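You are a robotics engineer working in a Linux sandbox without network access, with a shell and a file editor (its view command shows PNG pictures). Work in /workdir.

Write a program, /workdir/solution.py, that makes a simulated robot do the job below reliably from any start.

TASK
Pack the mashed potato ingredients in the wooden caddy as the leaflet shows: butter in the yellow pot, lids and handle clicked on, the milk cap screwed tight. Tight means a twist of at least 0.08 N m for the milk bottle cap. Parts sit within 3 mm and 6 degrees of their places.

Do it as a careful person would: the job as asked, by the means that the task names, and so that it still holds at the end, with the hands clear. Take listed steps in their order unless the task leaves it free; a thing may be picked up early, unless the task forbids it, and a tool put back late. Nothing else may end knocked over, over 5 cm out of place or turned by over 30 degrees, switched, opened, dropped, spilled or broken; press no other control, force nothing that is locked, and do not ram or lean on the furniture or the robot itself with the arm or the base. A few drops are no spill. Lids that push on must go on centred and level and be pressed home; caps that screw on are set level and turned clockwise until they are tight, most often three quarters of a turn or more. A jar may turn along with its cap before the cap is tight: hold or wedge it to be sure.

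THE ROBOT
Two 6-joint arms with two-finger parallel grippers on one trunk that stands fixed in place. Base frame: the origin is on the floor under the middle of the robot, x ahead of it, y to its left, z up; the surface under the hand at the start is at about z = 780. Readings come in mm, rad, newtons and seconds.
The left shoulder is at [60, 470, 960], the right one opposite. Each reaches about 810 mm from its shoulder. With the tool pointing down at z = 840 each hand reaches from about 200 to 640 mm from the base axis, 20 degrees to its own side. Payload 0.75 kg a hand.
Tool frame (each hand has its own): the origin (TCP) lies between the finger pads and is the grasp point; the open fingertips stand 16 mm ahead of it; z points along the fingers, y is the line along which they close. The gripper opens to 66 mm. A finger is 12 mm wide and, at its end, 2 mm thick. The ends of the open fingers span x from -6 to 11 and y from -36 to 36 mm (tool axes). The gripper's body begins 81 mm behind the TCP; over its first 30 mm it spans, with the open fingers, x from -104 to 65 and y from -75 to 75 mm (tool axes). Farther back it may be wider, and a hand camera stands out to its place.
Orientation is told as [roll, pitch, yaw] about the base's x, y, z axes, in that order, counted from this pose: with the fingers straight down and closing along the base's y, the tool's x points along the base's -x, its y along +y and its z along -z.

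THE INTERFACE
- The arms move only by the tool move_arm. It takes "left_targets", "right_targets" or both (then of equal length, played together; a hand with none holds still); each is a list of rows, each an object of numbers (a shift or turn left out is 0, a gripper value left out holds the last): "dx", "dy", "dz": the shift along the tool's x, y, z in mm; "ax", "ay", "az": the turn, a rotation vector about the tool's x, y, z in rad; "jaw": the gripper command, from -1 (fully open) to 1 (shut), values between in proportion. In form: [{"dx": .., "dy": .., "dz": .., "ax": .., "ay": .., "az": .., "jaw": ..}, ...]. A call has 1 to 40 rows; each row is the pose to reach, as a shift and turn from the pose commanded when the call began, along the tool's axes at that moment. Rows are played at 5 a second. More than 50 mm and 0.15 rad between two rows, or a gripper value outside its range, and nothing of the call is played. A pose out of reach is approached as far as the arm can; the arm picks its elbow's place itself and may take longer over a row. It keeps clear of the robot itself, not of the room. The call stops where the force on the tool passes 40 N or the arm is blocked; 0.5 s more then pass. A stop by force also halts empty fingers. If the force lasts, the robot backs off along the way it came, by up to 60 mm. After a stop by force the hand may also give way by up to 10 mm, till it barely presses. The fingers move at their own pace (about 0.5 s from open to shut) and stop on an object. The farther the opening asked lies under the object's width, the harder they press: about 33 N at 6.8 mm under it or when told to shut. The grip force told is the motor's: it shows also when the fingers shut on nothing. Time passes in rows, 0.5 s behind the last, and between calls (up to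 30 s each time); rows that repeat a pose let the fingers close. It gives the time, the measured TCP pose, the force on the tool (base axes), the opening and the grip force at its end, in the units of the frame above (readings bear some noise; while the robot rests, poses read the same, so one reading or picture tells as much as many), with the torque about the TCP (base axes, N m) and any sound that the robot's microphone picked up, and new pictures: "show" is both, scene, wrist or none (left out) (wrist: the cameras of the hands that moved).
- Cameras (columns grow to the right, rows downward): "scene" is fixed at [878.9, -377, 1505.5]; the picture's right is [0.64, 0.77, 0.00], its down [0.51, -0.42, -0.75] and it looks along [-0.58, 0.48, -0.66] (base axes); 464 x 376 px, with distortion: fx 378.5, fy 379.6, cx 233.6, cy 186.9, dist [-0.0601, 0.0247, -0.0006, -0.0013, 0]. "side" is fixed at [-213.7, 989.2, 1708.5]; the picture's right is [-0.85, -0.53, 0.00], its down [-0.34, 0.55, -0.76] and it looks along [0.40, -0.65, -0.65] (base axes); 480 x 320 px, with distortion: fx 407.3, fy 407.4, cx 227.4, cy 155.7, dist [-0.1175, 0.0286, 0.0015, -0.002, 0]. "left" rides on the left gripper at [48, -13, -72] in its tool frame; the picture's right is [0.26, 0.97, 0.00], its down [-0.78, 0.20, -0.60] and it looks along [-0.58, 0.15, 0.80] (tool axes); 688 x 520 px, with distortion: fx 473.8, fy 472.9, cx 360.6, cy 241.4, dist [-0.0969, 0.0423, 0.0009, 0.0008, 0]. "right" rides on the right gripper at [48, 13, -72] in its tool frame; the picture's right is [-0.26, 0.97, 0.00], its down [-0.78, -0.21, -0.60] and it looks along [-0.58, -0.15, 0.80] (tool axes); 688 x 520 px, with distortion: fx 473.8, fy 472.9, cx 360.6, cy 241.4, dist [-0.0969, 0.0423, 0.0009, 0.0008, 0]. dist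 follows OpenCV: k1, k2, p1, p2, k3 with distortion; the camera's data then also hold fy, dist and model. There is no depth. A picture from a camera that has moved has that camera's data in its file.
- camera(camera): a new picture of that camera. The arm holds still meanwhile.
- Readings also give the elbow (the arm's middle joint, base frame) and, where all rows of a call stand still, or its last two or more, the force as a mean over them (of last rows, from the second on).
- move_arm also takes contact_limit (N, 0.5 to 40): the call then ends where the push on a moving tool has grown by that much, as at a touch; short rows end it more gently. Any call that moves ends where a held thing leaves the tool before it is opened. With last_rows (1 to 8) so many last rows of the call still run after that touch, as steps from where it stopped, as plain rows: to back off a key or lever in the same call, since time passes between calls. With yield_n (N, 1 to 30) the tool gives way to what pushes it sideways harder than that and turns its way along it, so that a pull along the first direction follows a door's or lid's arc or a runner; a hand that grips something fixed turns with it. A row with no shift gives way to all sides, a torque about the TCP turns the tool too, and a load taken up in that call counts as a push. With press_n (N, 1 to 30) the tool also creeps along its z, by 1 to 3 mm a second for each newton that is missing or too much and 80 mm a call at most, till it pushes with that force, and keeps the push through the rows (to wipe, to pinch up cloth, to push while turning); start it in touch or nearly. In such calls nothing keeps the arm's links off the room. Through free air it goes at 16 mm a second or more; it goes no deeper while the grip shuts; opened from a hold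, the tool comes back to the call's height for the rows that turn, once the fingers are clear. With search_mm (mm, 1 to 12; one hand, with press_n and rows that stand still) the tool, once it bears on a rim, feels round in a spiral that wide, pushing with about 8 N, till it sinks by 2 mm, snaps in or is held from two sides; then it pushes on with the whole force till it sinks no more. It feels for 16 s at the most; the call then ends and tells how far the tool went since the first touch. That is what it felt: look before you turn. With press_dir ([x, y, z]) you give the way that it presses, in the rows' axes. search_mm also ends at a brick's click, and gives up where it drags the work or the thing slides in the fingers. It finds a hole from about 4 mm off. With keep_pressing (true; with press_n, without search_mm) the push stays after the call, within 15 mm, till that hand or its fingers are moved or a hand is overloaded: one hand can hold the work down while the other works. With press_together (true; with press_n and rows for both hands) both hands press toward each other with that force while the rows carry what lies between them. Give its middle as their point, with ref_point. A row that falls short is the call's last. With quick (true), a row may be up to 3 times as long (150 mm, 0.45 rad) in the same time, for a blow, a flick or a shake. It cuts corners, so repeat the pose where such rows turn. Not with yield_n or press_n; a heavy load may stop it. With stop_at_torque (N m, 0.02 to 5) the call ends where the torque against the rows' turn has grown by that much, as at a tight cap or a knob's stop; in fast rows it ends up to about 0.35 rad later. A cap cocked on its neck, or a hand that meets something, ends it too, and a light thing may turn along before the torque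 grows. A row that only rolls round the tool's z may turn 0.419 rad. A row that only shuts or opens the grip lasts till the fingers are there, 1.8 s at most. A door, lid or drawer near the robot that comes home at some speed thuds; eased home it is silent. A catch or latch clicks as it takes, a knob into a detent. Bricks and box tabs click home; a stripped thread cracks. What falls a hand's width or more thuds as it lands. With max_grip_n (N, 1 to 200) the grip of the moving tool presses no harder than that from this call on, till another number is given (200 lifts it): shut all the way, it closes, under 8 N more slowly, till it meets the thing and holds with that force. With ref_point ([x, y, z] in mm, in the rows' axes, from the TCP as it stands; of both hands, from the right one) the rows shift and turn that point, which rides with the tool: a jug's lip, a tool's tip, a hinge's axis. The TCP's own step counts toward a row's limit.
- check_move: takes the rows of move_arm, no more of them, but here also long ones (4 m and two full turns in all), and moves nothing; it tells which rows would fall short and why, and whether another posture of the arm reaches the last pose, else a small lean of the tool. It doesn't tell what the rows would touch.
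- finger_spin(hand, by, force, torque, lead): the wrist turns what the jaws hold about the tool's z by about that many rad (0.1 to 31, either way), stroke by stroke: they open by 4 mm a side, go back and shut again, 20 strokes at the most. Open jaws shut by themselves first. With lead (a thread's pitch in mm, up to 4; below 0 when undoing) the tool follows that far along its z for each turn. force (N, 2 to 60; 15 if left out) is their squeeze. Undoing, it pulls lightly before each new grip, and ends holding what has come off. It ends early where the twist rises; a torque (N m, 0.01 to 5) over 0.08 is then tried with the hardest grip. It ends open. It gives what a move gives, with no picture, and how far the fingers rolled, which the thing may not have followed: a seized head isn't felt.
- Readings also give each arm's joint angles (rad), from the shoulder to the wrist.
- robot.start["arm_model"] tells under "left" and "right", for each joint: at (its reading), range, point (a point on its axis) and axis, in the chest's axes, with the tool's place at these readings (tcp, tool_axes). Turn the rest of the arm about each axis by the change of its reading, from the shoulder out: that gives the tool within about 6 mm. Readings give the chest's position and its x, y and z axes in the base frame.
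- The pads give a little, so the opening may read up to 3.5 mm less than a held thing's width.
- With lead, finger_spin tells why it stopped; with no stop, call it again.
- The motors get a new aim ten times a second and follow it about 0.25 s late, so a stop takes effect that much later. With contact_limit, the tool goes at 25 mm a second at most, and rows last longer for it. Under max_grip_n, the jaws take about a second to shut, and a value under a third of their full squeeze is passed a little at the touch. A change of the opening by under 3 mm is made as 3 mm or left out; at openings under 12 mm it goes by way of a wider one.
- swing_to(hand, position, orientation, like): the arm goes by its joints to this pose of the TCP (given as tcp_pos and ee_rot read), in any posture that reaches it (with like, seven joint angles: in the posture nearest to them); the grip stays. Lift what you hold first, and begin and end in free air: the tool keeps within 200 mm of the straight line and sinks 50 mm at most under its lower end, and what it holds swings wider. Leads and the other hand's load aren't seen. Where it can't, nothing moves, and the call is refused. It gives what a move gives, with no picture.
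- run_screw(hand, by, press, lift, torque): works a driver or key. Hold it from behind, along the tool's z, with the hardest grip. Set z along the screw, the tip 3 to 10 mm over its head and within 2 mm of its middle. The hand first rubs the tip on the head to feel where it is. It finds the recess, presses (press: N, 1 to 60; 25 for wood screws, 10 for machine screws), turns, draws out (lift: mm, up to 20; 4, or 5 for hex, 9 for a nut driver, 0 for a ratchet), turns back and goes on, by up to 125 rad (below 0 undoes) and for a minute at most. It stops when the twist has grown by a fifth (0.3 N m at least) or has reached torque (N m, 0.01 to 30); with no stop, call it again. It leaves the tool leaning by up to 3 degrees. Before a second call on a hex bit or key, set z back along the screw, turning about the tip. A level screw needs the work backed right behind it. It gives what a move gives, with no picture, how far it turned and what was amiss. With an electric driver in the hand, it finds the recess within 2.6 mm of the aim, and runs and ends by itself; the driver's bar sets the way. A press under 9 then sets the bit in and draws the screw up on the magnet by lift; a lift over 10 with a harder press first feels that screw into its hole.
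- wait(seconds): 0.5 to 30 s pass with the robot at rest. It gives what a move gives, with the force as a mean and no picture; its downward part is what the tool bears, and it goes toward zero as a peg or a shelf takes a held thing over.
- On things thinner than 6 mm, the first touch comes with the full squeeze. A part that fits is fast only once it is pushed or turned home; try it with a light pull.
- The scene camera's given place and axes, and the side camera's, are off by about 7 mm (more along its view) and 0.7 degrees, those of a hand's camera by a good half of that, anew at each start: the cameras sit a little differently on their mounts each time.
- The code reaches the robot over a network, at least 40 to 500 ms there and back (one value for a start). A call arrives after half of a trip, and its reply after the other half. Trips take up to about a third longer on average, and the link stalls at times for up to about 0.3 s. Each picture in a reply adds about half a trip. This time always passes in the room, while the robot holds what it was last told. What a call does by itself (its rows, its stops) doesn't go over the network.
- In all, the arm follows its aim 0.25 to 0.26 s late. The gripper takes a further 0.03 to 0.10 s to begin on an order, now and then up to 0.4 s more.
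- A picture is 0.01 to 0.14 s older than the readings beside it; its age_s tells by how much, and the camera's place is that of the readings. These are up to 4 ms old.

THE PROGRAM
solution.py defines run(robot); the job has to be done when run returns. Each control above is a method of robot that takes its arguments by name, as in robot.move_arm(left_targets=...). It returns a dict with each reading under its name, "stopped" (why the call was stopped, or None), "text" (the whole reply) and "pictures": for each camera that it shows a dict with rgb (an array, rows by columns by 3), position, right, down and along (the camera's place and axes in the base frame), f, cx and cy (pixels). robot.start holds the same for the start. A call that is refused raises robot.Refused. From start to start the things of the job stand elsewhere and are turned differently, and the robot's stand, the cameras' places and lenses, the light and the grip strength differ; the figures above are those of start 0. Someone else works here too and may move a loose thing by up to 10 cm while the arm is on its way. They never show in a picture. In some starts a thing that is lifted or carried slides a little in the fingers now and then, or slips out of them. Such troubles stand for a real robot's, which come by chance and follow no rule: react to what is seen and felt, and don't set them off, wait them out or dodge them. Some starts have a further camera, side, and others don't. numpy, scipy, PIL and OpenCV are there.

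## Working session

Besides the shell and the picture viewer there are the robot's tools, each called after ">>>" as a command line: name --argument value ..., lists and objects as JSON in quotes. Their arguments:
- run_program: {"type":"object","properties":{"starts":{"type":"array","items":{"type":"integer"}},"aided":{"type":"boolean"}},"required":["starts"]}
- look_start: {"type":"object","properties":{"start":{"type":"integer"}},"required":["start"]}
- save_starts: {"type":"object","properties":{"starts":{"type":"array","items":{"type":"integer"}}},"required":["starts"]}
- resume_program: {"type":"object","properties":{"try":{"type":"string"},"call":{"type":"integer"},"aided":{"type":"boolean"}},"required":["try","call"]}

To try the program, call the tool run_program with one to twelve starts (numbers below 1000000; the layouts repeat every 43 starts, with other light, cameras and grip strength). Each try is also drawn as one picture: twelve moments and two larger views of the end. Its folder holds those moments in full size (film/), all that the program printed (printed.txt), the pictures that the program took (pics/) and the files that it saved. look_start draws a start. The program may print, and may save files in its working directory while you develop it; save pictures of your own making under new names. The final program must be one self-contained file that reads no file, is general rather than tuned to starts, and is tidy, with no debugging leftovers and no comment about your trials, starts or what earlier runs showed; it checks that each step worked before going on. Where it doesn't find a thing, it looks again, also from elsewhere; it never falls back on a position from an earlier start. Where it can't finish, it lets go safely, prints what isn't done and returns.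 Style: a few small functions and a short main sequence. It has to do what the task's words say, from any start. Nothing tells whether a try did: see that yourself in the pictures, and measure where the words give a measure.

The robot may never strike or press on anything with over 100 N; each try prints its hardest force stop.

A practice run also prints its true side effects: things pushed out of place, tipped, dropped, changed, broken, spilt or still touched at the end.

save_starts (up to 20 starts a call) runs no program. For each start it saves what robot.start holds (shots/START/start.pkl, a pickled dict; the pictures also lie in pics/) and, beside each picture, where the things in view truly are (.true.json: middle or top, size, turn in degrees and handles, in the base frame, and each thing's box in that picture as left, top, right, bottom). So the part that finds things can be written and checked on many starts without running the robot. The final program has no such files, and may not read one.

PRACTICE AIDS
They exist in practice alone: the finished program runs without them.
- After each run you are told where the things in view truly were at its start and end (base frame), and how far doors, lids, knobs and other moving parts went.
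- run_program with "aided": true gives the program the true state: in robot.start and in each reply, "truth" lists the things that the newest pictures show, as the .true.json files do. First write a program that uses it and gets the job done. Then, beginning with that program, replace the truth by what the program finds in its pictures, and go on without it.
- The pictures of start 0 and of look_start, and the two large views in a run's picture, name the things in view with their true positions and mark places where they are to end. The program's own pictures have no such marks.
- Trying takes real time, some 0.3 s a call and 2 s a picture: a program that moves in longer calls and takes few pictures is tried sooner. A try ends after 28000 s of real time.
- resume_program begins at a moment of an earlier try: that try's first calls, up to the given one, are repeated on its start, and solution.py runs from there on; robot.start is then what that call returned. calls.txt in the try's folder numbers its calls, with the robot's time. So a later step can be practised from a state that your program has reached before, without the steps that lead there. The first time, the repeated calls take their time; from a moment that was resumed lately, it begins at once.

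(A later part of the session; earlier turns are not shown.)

```bash
cd /workdir && ls && wc -l src/*.py
```

```text
__pycache__
acc.py
acc2.py
an2.py
an3.py
ba.py
ba009.pkl
bi.pkl
bi.py
bi2.py
bi3.py
bi4.py
bu.py
build.sh
ca.py
cad.py
cad0.pkl
cad1.pkl
cb.py
cc.pkl
cc.py
cc2.py
ck.py
cl.py
col.py
cov.py
cs.py
devlog.py
dv.py
e.py
e1.py
e2.py
e_.py
eng.py
explore.py
f1.py
f2.py
f3.py
f4.py
fi.py
final.sh
final_046.py
fing.pkl
fing.py
fing2.py
fp.py
fr.py
hw.py
hw2.py
id.py
kerr.pkl
kerr.py
kfit.py
kin0.py
lg.sh
lib.py
loadlog.py
m1.py
m2.py
m3.py
mem.log
mont.py
mt.pkl
mt.py
mt2.py
mt3.py
nb.py
off.py
p10.py
p11.py
p12.py
p2.py
p3.py
p4.py
p5.py
p6.py
p7.py
p8.py
p9.py
pics
pl.py
plot.py
q1.py
q2.py
q3.py
rc.py
rp.py
runs
s1.py
s2.py
seg.sh
shots
sl.py
sl2.pkl
sl2.py
sl3.py
sl4.py
sn.py
solution.py
sp.py
sp2.py
sp3.py
src
src_052
st.py
start0
t_a.py
t_b.py
t_c.py
t_d.py
t_e.py
t_f.py
t_f_old.py
t_h.py
t_id.py
t_k.py
t_p.py
t_survey.py
t_tmp.py
t_trim.py
tr.py
tri.py
v
z1.py
  239 src/a_geom.py
  252 src/b_model.py
  200 src/c_view.py
  222 src/d_arm.py
  204 src/e_find.py
  174 src/f_move.py
   59 src/g_survey.py
   95 src/h_grip.py
  228 src/i_carry.py
  202 src/j_fit.py
  160 src/k_pack.py
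 2035 total
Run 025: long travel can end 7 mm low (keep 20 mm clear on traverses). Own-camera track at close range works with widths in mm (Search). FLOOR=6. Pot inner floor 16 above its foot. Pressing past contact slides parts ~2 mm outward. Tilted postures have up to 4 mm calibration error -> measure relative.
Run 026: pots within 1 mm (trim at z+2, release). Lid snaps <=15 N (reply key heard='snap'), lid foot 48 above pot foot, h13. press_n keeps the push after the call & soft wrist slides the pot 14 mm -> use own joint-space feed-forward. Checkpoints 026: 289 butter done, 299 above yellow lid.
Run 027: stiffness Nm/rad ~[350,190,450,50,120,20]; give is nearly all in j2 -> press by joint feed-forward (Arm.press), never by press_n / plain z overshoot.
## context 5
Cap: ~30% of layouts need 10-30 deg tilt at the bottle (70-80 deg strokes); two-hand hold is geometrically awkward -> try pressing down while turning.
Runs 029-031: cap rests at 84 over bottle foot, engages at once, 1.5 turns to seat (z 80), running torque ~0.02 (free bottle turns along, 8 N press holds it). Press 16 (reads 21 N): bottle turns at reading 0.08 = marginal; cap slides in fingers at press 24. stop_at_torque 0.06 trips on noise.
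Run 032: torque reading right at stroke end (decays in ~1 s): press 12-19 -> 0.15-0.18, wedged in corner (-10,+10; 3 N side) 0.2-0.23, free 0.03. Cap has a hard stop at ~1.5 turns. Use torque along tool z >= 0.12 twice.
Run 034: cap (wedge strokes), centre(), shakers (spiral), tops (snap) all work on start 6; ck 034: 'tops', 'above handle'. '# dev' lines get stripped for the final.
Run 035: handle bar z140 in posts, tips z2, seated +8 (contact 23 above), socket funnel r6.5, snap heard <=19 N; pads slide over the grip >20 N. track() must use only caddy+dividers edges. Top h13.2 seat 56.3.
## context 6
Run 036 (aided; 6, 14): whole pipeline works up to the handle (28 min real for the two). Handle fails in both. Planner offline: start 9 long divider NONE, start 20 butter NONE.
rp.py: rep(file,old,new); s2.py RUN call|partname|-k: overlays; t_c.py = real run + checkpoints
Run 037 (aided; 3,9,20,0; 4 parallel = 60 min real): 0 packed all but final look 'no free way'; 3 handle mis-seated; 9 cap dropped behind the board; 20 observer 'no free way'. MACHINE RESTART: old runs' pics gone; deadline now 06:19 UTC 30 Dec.
```

```bash
cd /workdir && cat src/a_geom.py src/b_model.py
```

```text
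"""Packs the mash kit into its caddy, in the order of the leaflet.

All places are in the caddy's frame (mm): the origin lies under the caddy's middle on the board's top, x points away
from the robot, y to its left, z up. Each arm learns its own errors from pictures of the caddy and the board.
"""
from collections import namedtuple
from contextlib import suppress
from copy import copy
from functools import cached_property, lru_cache, partial
from itertools import chain, islice, product, takewhile
from operator import itemgetter

import cv2
import numpy as np
from scipy.spatial import ConvexHull
from scipy.spatial.transform import Rotation


# ---------------------------------------------------------------- poses

X, Y, Z = np.eye(3)
first = itemgetter(0)
DOWN = np.diag([-1.0, 1.0, -1.0])


def turn(vector):
    return cv2.Rodrigues(np.asarray(vector, float))[0]


def pose(place=(0, 0, 0), axes=np.eye(3)):
    T = np.eye(4)
    T[:3, :3], T[:3, 3] = axes, place
    return T


def inverse(T):
    return pose(-T[:3, :3].T @ T[:3, 3], T[:3, :3].T)


def apply(T, points):
    return points @ T[:3, :3].T + T[:3, 3]


def from_twist(x):
    return pose(x[:3], turn(x[3:]))


def to_twist(T):
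    return np.concatenate([T[:3, 3], Rotation.from_matrix(T[:3, :3]).as_rotvec()])


def shifted(T, by):
    return pose(T[:3, 3] + by, T[:3, :3])


def between(A, B, share):
    return A @ from_twist(to_twist(inverse(A) @ B) * share)


def strides(A, B, length, angle):
    """How many steps of at most that length and angle lie between two poses."""
    move = to_twist(inverse(A) @ B)
    return max(np.linalg.norm(move[:3]) / length, np.linalg.norm(move[3:]) / angle)


def spins(T, step):
    """The poses that T takes as it turns round its own z in such steps."""
    return T @ np.array([pose(axes=turn(spin * Z)) for spin in np.arange(0, 6.28, step)])


def levelled(T, height):
    """The upright pose nearest to T at that height."""
    return pose([*T[:2, 3], height], turn(np.arctan2(T[1, 0] - T[0, 1], T[0, 0] + T[1, 1]) * Z))


def unit(v):
    return v / (np.linalg.norm(v, axis=-1, keepdims=True) + 1e-12)


def angle_between(a, b):
    return np.arccos(np.clip(unit(a) @ unit(b), -1, 1))


def spread(*deviations):
    return np.diag(np.square(deviations))


def in_outer_frame(T, covariance):
    """A twist's covariance in the frame T, told in the frame that T is given in."""
    R = T[:3, :3]
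    A = np.block([[R, np.cross(T[:3, 3], R.T).T], [np.zeros((3, 3)), R]])
    return A @ covariance @ A.T


def slopes(function, x, steps):
    """The Jacobian of a pose-valued function, as twists in the outer frame."""
    back = inverse(function(x))
    return np.array([to_twist(function(x + d) @ back) / step for d, step in zip(np.diag(steps), steps)]).T


# ---------------------------------------------------------------- shapes

class Solid:
    """A convex body, for hiding and for collisions."""

    def __init__(self, corners):
        self.corners = np.array(corners, float)
        hull = ConvexHull(self.corners)
        self.planes = hull.equations[np.unique(hull.equations.round(4), axis=0, return_index=True)[1]]
        self.facets = self.corners[hull.simplices]

    def moved(self, T):
        solid = copy(self)
        solid.corners, solid.facets, solid.planes = apply(T, self.corners), apply(T, self.facets), self.planes @ inverse(T)
        return solid

    def dots(self, gap):
        """Points on the surface, about that far apart."""
        found = [self.corners]
        for facet in self.facets:
            n = int(np.linalg.norm(facet - np.roll(facet, 1, axis=0), axis=1).max() / gap) + 1
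            found.append(np.array([(i, j, n - i - j) for i in range(n + 1) for j in range(n + 1 - i)]) @ facet / n)
        found = np.vstack(found)
        return found[np.unique(np.round(found / gap), axis=0, return_index=True)[1]]

    def distance(self, points):
        return (points @ self.planes[:, :3].T + self.planes[:, 3]).max(-1)

    def hides(self, eye, points, grown):
        a = self.planes[:, :3] @ eye + self.planes[:, 3] - grown
        b = points @ self.planes[:, :3].T + self.planes[:, 3] - grown
        t = a / (a - b + 1e-12)
        enter = np.where((a > 0) & (b < 0), t, 0).max(1)
        leave = np.where((a < 0) & (b > 0), t, 1).min(1)
        return (enter < leave) & ~((a > 0) & (b > 0)).any(1)


class Shape:
    """Solids, edge samples (point, direction) and the cones whose outlines show as edges."""

    def __init__(self, solids=(), lines=(), cones=()):
        self.solids, self.lines, self.cones = list(solids), list(lines), list(cones)

    def __add__(self, other):
        return Shape(self.solids + other.solids, self.lines + other.lines, self.cones + other.cones)

    def moved(self, T):
        return Shape([solid.moved(T) for solid in self.solids],
                     [np.c_[apply(T, rows[:, :3]), rows[:, 3:] @ T[:3, :3].T] for rows in self.lines],
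                     [(T @ own, *sizes) for own, *sizes in self.cones])

    def edges(self, eye):
        found = list(self.lines)
        for T, r0, z0, r1, z1 in self.cones:
            x, y, z = apply(inverse(T), eye)
            cosine = (r0 + (r1 - r0) / (z1 - z0) * (z - z0)) / max(np.hypot(x, y), 1e-6)
            for side in (1, -1) if abs(cosine) < 1 else ():
                angle = np.arctan2(y, x) + side * np.arccos(cosine)
                out = np.array([np.cos(angle), np.sin(angle), 0])
                found.append(line(apply(T, r0 * out + z0 * Z), apply(T, r1 * out + z1 * Z), 3))
        return np.vstack(found)

    def hides(self, eye, points, grown=-0.4):
        hidden = np.zeros(len(points), bool)
        for solid in self.solids:
            hidden |= solid.hides(eye, points, grown)
        return hidden

    def clearance(self, points, enough):
        """The least distance to the points, or `enough` if it is more."""
        for solid in self.solids:
            near = ((points > solid.corners.min(0) - enough) & (points < solid.corners.max(0) + enough)).all(1)
            enough = solid.distance(points[near]).min(initial=enough)
        return enough

    def dots(self, gap):
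        return np.vstack([solid.dots(gap) for solid in self.solids])


def clearance(points, bodies, enough=15.0):
    """The least distance between points and (shape, pose) pairs, or `enough` if it is more."""
    for shape, T in bodies:
        own = apply(T, np.vstack([solid.corners for solid in shape.solids]))
        near = ((points > own.min(0) - enough) & (points < own.max(0) + enough)).all(1)
        if near.any():
            enough = shape.clearance(apply(inverse(T), points[near]), enough)
    return enough


def line(a, b, gap):
    a, b = np.array(a, float), np.array(b, float)
    n = max(int(np.linalg.norm(b - a) / gap), 1)
    return np.c_[a + np.outer((np.arange(n) + 0.5) / n, b - a), np.tile(unit(b - a), (n, 1))]


def circle(radius, z, n, T=np.eye(4)):
    angle = np.arange(n) * 2 * np.pi / n
    out = np.c_[np.cos(angle), np.sin(angle), np.zeros(n)]
    return np.c_[apply(T, radius * out + z * Z), np.cross(Z, out) @ T[:3, :3].T]


def corners(xs, ys, zs):
    return np.array([[x, y, z] for x in xs for y in ys for z in zs], float)


def frame(xs, ys, z, gap):
    ring = corners(xs, ys, [z])[[0, 1, 3, 2]]
    return [line(a, b, gap) for a, b in zip(ring, np.roll(ring, 1, axis=0))]


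def block(xs, ys, zs):
    return Shape([Solid(corners(xs, ys, zs))])


def box(xs, ys, zs, gap=3):
    uprights = [line(c, [c[0], c[1], zs[1]], gap) for c in corners(xs, ys, zs[:1])]
    return block(xs, ys, zs) + Shape(lines=frame(xs, ys, zs[0], gap) + frame(xs, ys, zs[1], gap) + uprights)


def prism(outline, ys):
    """A solid from an outline of (x, z) pairs."""
    return Shape([Solid([[x, y, z] for x, z in outline for y in ys])])


def turned(profile, rims, T=np.eye(4)):
    """A body of revolution from (radius, height) pairs; rims are the circles that show as edges."""
    shape = Shape(lines=[circle(r, z, int(10 + 1.4 * r), T) for r, z in rims])
    for (r0, z0), (r1, z1) in zip(profile, profile[1:]):
        if z1 > z0:
            ends = np.vstack([circle(r0, z0, 16, T), circle(r1, z1, 16, T)])[:, :3]
            shape += Shape([Solid(ends)], cones=[(T, r0, z0, r1, z1)])
    return shape


def rod(a, b, radius, rimmed):
    """A cylinder between two points of the plane y = 0."""
    x, _, z = np.subtract(b, a)
    profile = [(radius, 0), (radius, np.hypot(x, z))]
    return turned(profile, profile * rimmed, pose(a, turn(np.arctan2(x, z) * Y)))


# ---------------------------------------------------------------- the kit and the gripper

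BOARD_X, BOARD_Y, TABLE = (-115.2, 175.2), (-420, 420), -12
WALL_TOP, FLOOR, SOCKET_Y, POST_X = 32.8, 6, 125.4, 145
DIVIDER_XS, DIVIDER_Y = (142.5, 97.5, 52.5), -280
OPEN, PAD, TIP = 66.0, np.array([3.6, 0, 10]), np.array([3.6, 0, 16])


def caddy_shape():
    outer, inner = ((-79.2, 79.2), (-116.3, 116.3)), ((-71.3, 71.3), (-108.4, 108.4))
    shape = Shape(lines=frame(*outer, WALL_TOP, 5) + frame(*inner, WALL_TOP, 6) + frame(*outer, 0.4, 7))
    shape.lines += [line(c, c + WALL_TOP * Z, 5) for c in corners(*outer, [0])]
    shape.lines += [circle(15.9, 15, 20, pose([-36.5, y, 0])) for y in (-57, -91.3)]
    shape += block(*outer, (0, FLOOR))
    for side in (1, -1):
        shape += block((side * inner[0][1], side * outer[0][1]), outer[1], (0, WALL_TOP))
        shape += block(outer[0], (side * inner[1][1], side * outer[1][1]), (0, WALL_TOP))
        shape += turned([(9.6, 0), (9.6, 33.2)], [(9.6, 33.2)], pose([0, side * SOCKET_Y, 0]))
    return shape


def board_shape():
    shape = block(BOARD_X, BOARD_Y, (TABLE, -1.9)) + Shape(lines=frame(BOARD_X, BOARD_Y, -1.9, 8))
    for side in (1, -1):
        shape += turned([(10.9, 0), (10.9, 27)], [(10.9, 27), (10.9, 0.3)], pose([POST_X, side * SOCKET_Y, 0]))
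    return shape


def room_shape():
    """What else the hands must keep clear of: the tops, the dividers' holders and the things behind the board."""
    shape = block(BOARD_X, BOARD_Y, (TABLE, 0)) + block((-900, 900), (-900, 900), (-200, TABLE))
    for x, y in product(DIVIDER_XS, (-55, 55)):
        shape += block((x - 10, x + 10), (DIVIDER_Y + y - 8, DIVIDER_Y + y + 8), (0, 13))
    shape += prism([(190, TABLE), (350, 250), (500, 250), (500, TABLE)], (10, 450))
    return shape + block((235, 600), (-430, 10), (TABLE, 150)) + block((205, 600), (-750, -425), (TABLE, 120))


@lru_cache(maxsize=None)
def finger_shape(gap):
    """Both fingers in the tool's frame."""
    blade = [[8.5, 0, 15.9], [-1.2, 0, 15.9], [8.5, 2.2, 15.9], [-1.2, 2.2, 15.9], [-23.4, 6.1, -45],
             [17, 19.4, -25], [17, 4, -25], [-30, 8, -64], [21, 35, -64], [-30, 35, -64]]
    knuckle = [[x, y, z] for y in (4, 24) for x, z in ((16, -33), (22, -40), (25, -50), (24, -80), (-30, -80))]
    shape = Shape()
    for side in (1, -1):
        own = [(np.array(points) + gap / 2 * Y) * [1, side, 1] for points in (blade, knuckle)]
        outline = [line(own[0][a], own[0][b], 2) for a, b in ((1, 4), (2, 5), (0, 1))]
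        shape += Shape([Solid(points) for points in own], outline)
    return shape


@lru_cache(maxsize=None)
def finger_dots(gap):
    return finger_shape(gap).dots(6)


PALM = (block((-35, 35), (-80, 80), (-116, -77)) + block((42, 74), (-28, 28), (-96, -61))
        + prism([(-119, -116), (-106, -88), (-35, -106), (-35, -140), (-66, -148)], (-29, 29))
        + block((-40, 40), (-40, 40), (-225, -116)))
FOREARM = block((-45, 45), (-45, 45), (-330, 0))
PALM_DOTS, FOREARM_DOTS = PALM.dots(13), FOREARM.dots(30)
CADDY, BOARD, ROOM = caddy_shape(), board_shape(), room_shape()
SCENE = CADDY + BOARD
POT_WALL = sum((block((21.6, 25), (-6.7, 6.7), (0, 55.8)).moved(T) for T in spins(np.eye(4), np.pi / 6)), Shape())


class Part:
    """A loose thing. Its frame has the origin in the middle of its foot; pose is None while it is not found."""

    squeeze, seat, spin_steps, depth, opening = 200, None, (np.pi / 12, np.pi / 12), 38, 7
    leans = [(0, np.eye(4))]  # how the closing fingers may turn it, with a cost for each
    play, swings = np.zeros((6, 6)), ()  # how it may roll in the fingers, and the angles by which a knock may swing it
    strays = [pose(by) for by in corners((-12, 0, 12), (-12, 0, 12), [0])]  # where to look if it is not quite in its place

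    def __init__(self, name, kind, shape, side, place, hold):
        self.name, self.kind, self.shape, self.side, self.place = name, kind, shape, side, place
        self.hold, self.width = hold
        self.pose, self.packed, self.missed, self.failed_grips, self.dots = None, False, [], [], shape.dots(6)
        self.height, self.closes = self.dots[:, 2].max(), kind in ("lid", "cap", "top")

    @property
    def goal(self):
        return self.seat.pose @ self.place

    @property
    def home(self):
        """Where it belongs once all that is under it stands in its place."""
        return self.seat.home @ self.place if self.seat else self.pose

    @property
    def body(self):
        return self.shape, self.pose

    def rest_doubt(self, T, sideways):
        """How far the resting part's pose may lie from a guess."""
        if T[2, 2] > 0.995:
            return spread(sideways, sideways, 0.6, 0.006, 0.006, 0.3)
        return spread(sideways, sideways, sideways, 0.1, 0.1, 0.01)

    def credit(self, view, T):
        """How far, from 0 to 1, edges that put the part at T are to be believed."""
        return 1

    def seated(self, T):
        """Whether the part at T would rest on or in its seat."""
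        miss = (T - self.goal)[:3, 3]
        return np.hypot(*miss[:2]) < 20 and miss[2] < 8

    def lose(self, place):
        """Notes that the part is no longer at the place where it was last known to be."""
        self.missed.append(place)
        self.pose, self.packed = None, False

    def grips(self):
        """Pairs of a cost and a pose of the tool in the part's frame."""
        return [(0, grip_pose(self.hold * Z, 0, tilt)) for tilt in TILTS]


class Round(Part):
    """A turned part; paint gives colours by stretches of its profile, as (radius, height, radius, height, colour)."""

    def __init__(self, name, kind, colour, side, place, seat=None, squeeze=200):
        profile, rims, paint, hold = ROUND_KINDS[kind]
        self.depth = {"lid": 10, "cap": 12, "top": 8, "shaker": 58}.get(kind, 38)
        super().__init__(name, kind, turned(profile, rims), side, pose(place), (hold, 2 * profile[0][0]))
        self.profile, self.rims, self.colour, self.seat, self.squeeze = profile, rims, colour, seat, squeeze
        self.paint = [(*stretch[:4], stretch[4] or colour) for stretch in paint]
        self.swings = (0.3, -0.3, 0.6, -0.6, 0.9, -0.9, 1.2, -1.2) * int(self.height > 40)


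class Cube(Round):
    """The butter: sought like a round part, fitted and gripped by its faces."""

    spin_steps, opening = (np.pi / 2, np.pi / 12), 3
    leans = [(3 * abs(spin), pose(axes=turn(spin * Z))) for spin in (0, 0.2, -0.2, 0.4, -0.4)]

    def __init__(self, name, seat):
        super().__init__(name, "cube", "butter", 1, (0, 0, 16), seat, squeeze=4)
        self.shape, self.width = box((-12.2, 12.2), (-12.2, 12.2), (0.3, 24.7)), 25


class Divider(Part):
    """A slotted plate that runs along its own x; it starts in its holder."""

    spin_steps = np.pi, np.pi
    leans = [(16 * lean, pose(8 * Z, turn(-lean * X)) @ pose(-8 * Z)) for lean in (0, 0.06, 0.11, 0.15, 0.19)]
    strays = [pose([x, y, 0], turn(yaw * Z)) for x, y, yaw in corners((-7, 7), (-12, 0, 12), (-0.1, 0, 0.1))]

    def __init__(self, name, half, slots, start_x, place):
        ends = [-half] + [slot + side * 3.25 for slot in slots for side in (-1, 1)] + [half]
        bridge, shape = (0.2, 19) if slots[0] else (19, 37.8), Shape()
        for k, xs in enumerate(zip(ends, ends[1:])):
            shape += box(xs, (-2.5, 2.5), bridge if k % 2 else (0.2, 37.8), 4)
        super().__init__(name, "divider", shape, -1, place, (29, 5))
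        self.half, self.slots, self.depth = half, slots, 26 if slots[0] else 38
        self.pose = pose([start_x, DIVIDER_Y, 0], turn(np.pi / 2 * Z))

    def rest_doubt(self, T, sideways):
        if T[2, 2] > 0.995:
            return spread(sideways, sideways, 1, 0.01, 0.005, 0.02)
        return spread(sideways, sideways, sideways, 0.08, 0.02, 0.02)

    def credit(self, view, T):
        points = apply(T, corners(np.linspace(8 - self.half, self.half - 8, 14), [0], (22, 32)))
        wood = view.sample(view.likeness("wood"), apply(inverse(view.pose), points[view.sees(points, [])]))
        return (wood.sum() > 0.3 * len(wood)) * 0.85 ** sum(abs((inverse(T) @ place)[1, 3]) < 4 for place in self.missed)

    def grips(self):
        spots = [x for x in range(-80, 81, 10) if abs(x) < self.half - 15 and min(abs(x - np.array(self.slots))) > 12]
        return [((x / 60) ** 2, grip_pose([x, 0, self.hold], 0, tilt)) for x in spots for tilt in TILTS]


class Plank(Divider):
    """A divider that has fallen over and is taken by its edges."""

    leans = Part.leans

    def __init__(self, divider):
        vars(self).update(vars(divider), kind="plank", width=divider.height, hold=divider.height)

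    def grips(self):
        spots = [side * x for side in (1, -1) for x in range(self.half - 7, 30, -10) if abs(x - max(self.slots)) > 12]
        return [(3 * abs(roll) + back / 5 - abs(x) / self.half + 1,
                 grip_pose([x, 0, self.height / 2], side * np.pi / 2 + roll, tilt) @ pose(-back * Z))
                for x, side, roll, tilt, back in product(spots, (1, -1), TILTS[9:20], TILTS[8:21:3], (1, 4, 6))]


class Handle(Part):
    """The bow of steel tube; it runs along its own x and starts in its posts."""

    spin_steps, play = (np.pi, np.pi), in_outer_frame(pose(140 * Z), spread(0, 0, 0, 0.03, 0, 0))
    strays = [pose(axes=turn(lean * X)) for lean in (-0.06, 0.06)]

    def __init__(self):
        bend = [(SOCKET_Y - 22 + 22 * np.cos(angle), 0, 118 + 22 * np.sin(angle)) for angle in np.linspace(0, np.pi / 2, 4)]
        bow = np.array([(SOCKET_Y, 0, 2), *bend, (50, 0, 140)])
        shape = rod((-47, 0, 140), (47, 0, 140), 9.4, True)
        for side, (a, b) in product((1, -1), zip(bow, bow[1:])):
            shape += rod(a * [side, 1, 1], b * [side, 1, 1], 3.8, False)
        across = turn(np.pi / 2 * Z)
        super().__init__("handle", "handle", shape, -1, pose([0, 0, 8], across), (140, 19.4))
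        self.pose, self.depth, self.half = pose([POST_X, 0, 0], across), 23, SOCKET_Y

    def rest_doubt(self, T, sideways):
        return spread(sideways, sideways / 2, 1, 0.03, 0.01, 0.01)

    def grips(self):
        return [(0, grip_pose(self.hold * Z, roll, tilt) @ pose(5 * Z)) for tilt in TILTS[::2] for roll in TILTS[::2]]


TILTS = np.radians(np.arange(-70, 71, 5))
ROUND_KINDS = {
    "pot": ([(25, 0), (25, 54), (23.5, 55.8)], [(24.8, 0.5), (25, 28.1), (25, 44.6), (25.1, 54.1), (21.6, 55.8)],
            [(25, 3, 25, 25, "white"), (25, 31, 25, 42, None), (25, 33, 25, 40, None), (25, 47, 25, 53, "white")], 44),
    "lid": ([(28.2, 0), (28.2, 11.9)], [(28.2, 0.6), (28.15, 11.9)], [(28, 3, 28, 9, None), (24, 12, 8, 12, None)], 8),
    "cube": ([(14, 0), (14, 25)], [(14, 0), (14, 25)], [(13, 5, 13, 20, None), (9, 25, 3, 25, None)], 25),
    "bottle": ([(24.2, 0), (24.2, 60), (21.6, 67.5), (19, 72), (12.8, 76), (12.8, 91)],
               [(24.2, 2.1), (24.2, 32.7), (24.2, 55.4), (12.7, 91)],
               [(24, 6, 24, 28, "white"), (24, 36, 24, 52, None), (23, 62, 16, 74, "white"), (9, 91, 3, 91, "white")], 50),
    "cap": ([(17.4, 0), (17.4, 13.7)], [(17, 0), (17.4, 13.7)], [(17, 3, 17, 11, None), (14, 14, 4, 14, None)], 9),
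    "shaker": ([(14, 0), (14, 56.3), (11.6, 56.3), (11.6, 61), (9.8, 63.2)], [(14, 1.1), (14, 56.3), (9.7, 63.2)],
               [(14, 5, 14, 25, None), (14, 30, 14, 52, None), (8, 63, 3, 63, None)], 45),
    "top": ([(14.3, 0), (14.3, 11), (12.2, 13.2)], [(14.3, 0.5), (14.3, 11), (11.8, 13.2)], [(11, 13, 4, 13, None)], 8),
}


def grip_pose(point, roll, tilt):
    """The tool's pose with its pads on a point, closing along y; a tilt above zero lowers the camera's side."""
    return pose(point, turn(roll * X) @ turn(-tilt * Y) @ DOWN) @ pose(-PAD)


def kit():
    """The caddy, then the parts in the order of the leaflet."""
    caddy = Part("caddy", "caddy", CADDY, 0, None, (0, 0))
    caddy.pose, caddy.packed = np.eye(4), True
    dividers = [Divider("long divider", 108, [-37, 37], DIVIDER_XS[0], pose([0, 0, FLOOR], turn(np.pi / 2 * Z))),
                Divider("left short divider", 71, [0], DIVIDER_XS[2], pose([0, 37, FLOOR])),
                Divider("right short divider", 71, [0], DIVIDER_XS[1], pose([0, -37, FLOOR]))]
    cells = {"yellow": (37, 0), "green": (-37, 0), "blue": (37, 74), "purple": (-37, 74)}
    pots = {colour: Round(colour + " pot", "pot", colour, 1, (*cell, FLOOR), squeeze=13) for colour, cell in cells.items()}
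    lids = [Round(colour + " lid", "lid", colour, 1, (0, 0, 48), pot) for colour, pot in pots.items()]
    bottle = Round("milk bottle", "bottle", "red", -1, (37, -74, FLOOR), squeeze=13)
    shakers = [Round("salt", "shaker", "white", -1, (-36.7, -57, FLOOR)),
               Round("pepper", "shaker", "dark", -1, (-36.7, -91.2, FLOOR))]
    tops = [Round(shaker.name + " top", "top", "steel", -1, (0, 0, 56.3), shaker) for shaker in shakers]
    parts = [*dividers, *pots.values(), Cube("butter", pots["yellow"]), *lids, bottle,
             Round("milk cap", "cap", "red", -1, (0, 0, 80), bottle), *shakers, *tops, Handle()]
    for part in parts:
        part.seat = part.seat or caddy
    return [caddy, *parts]
```

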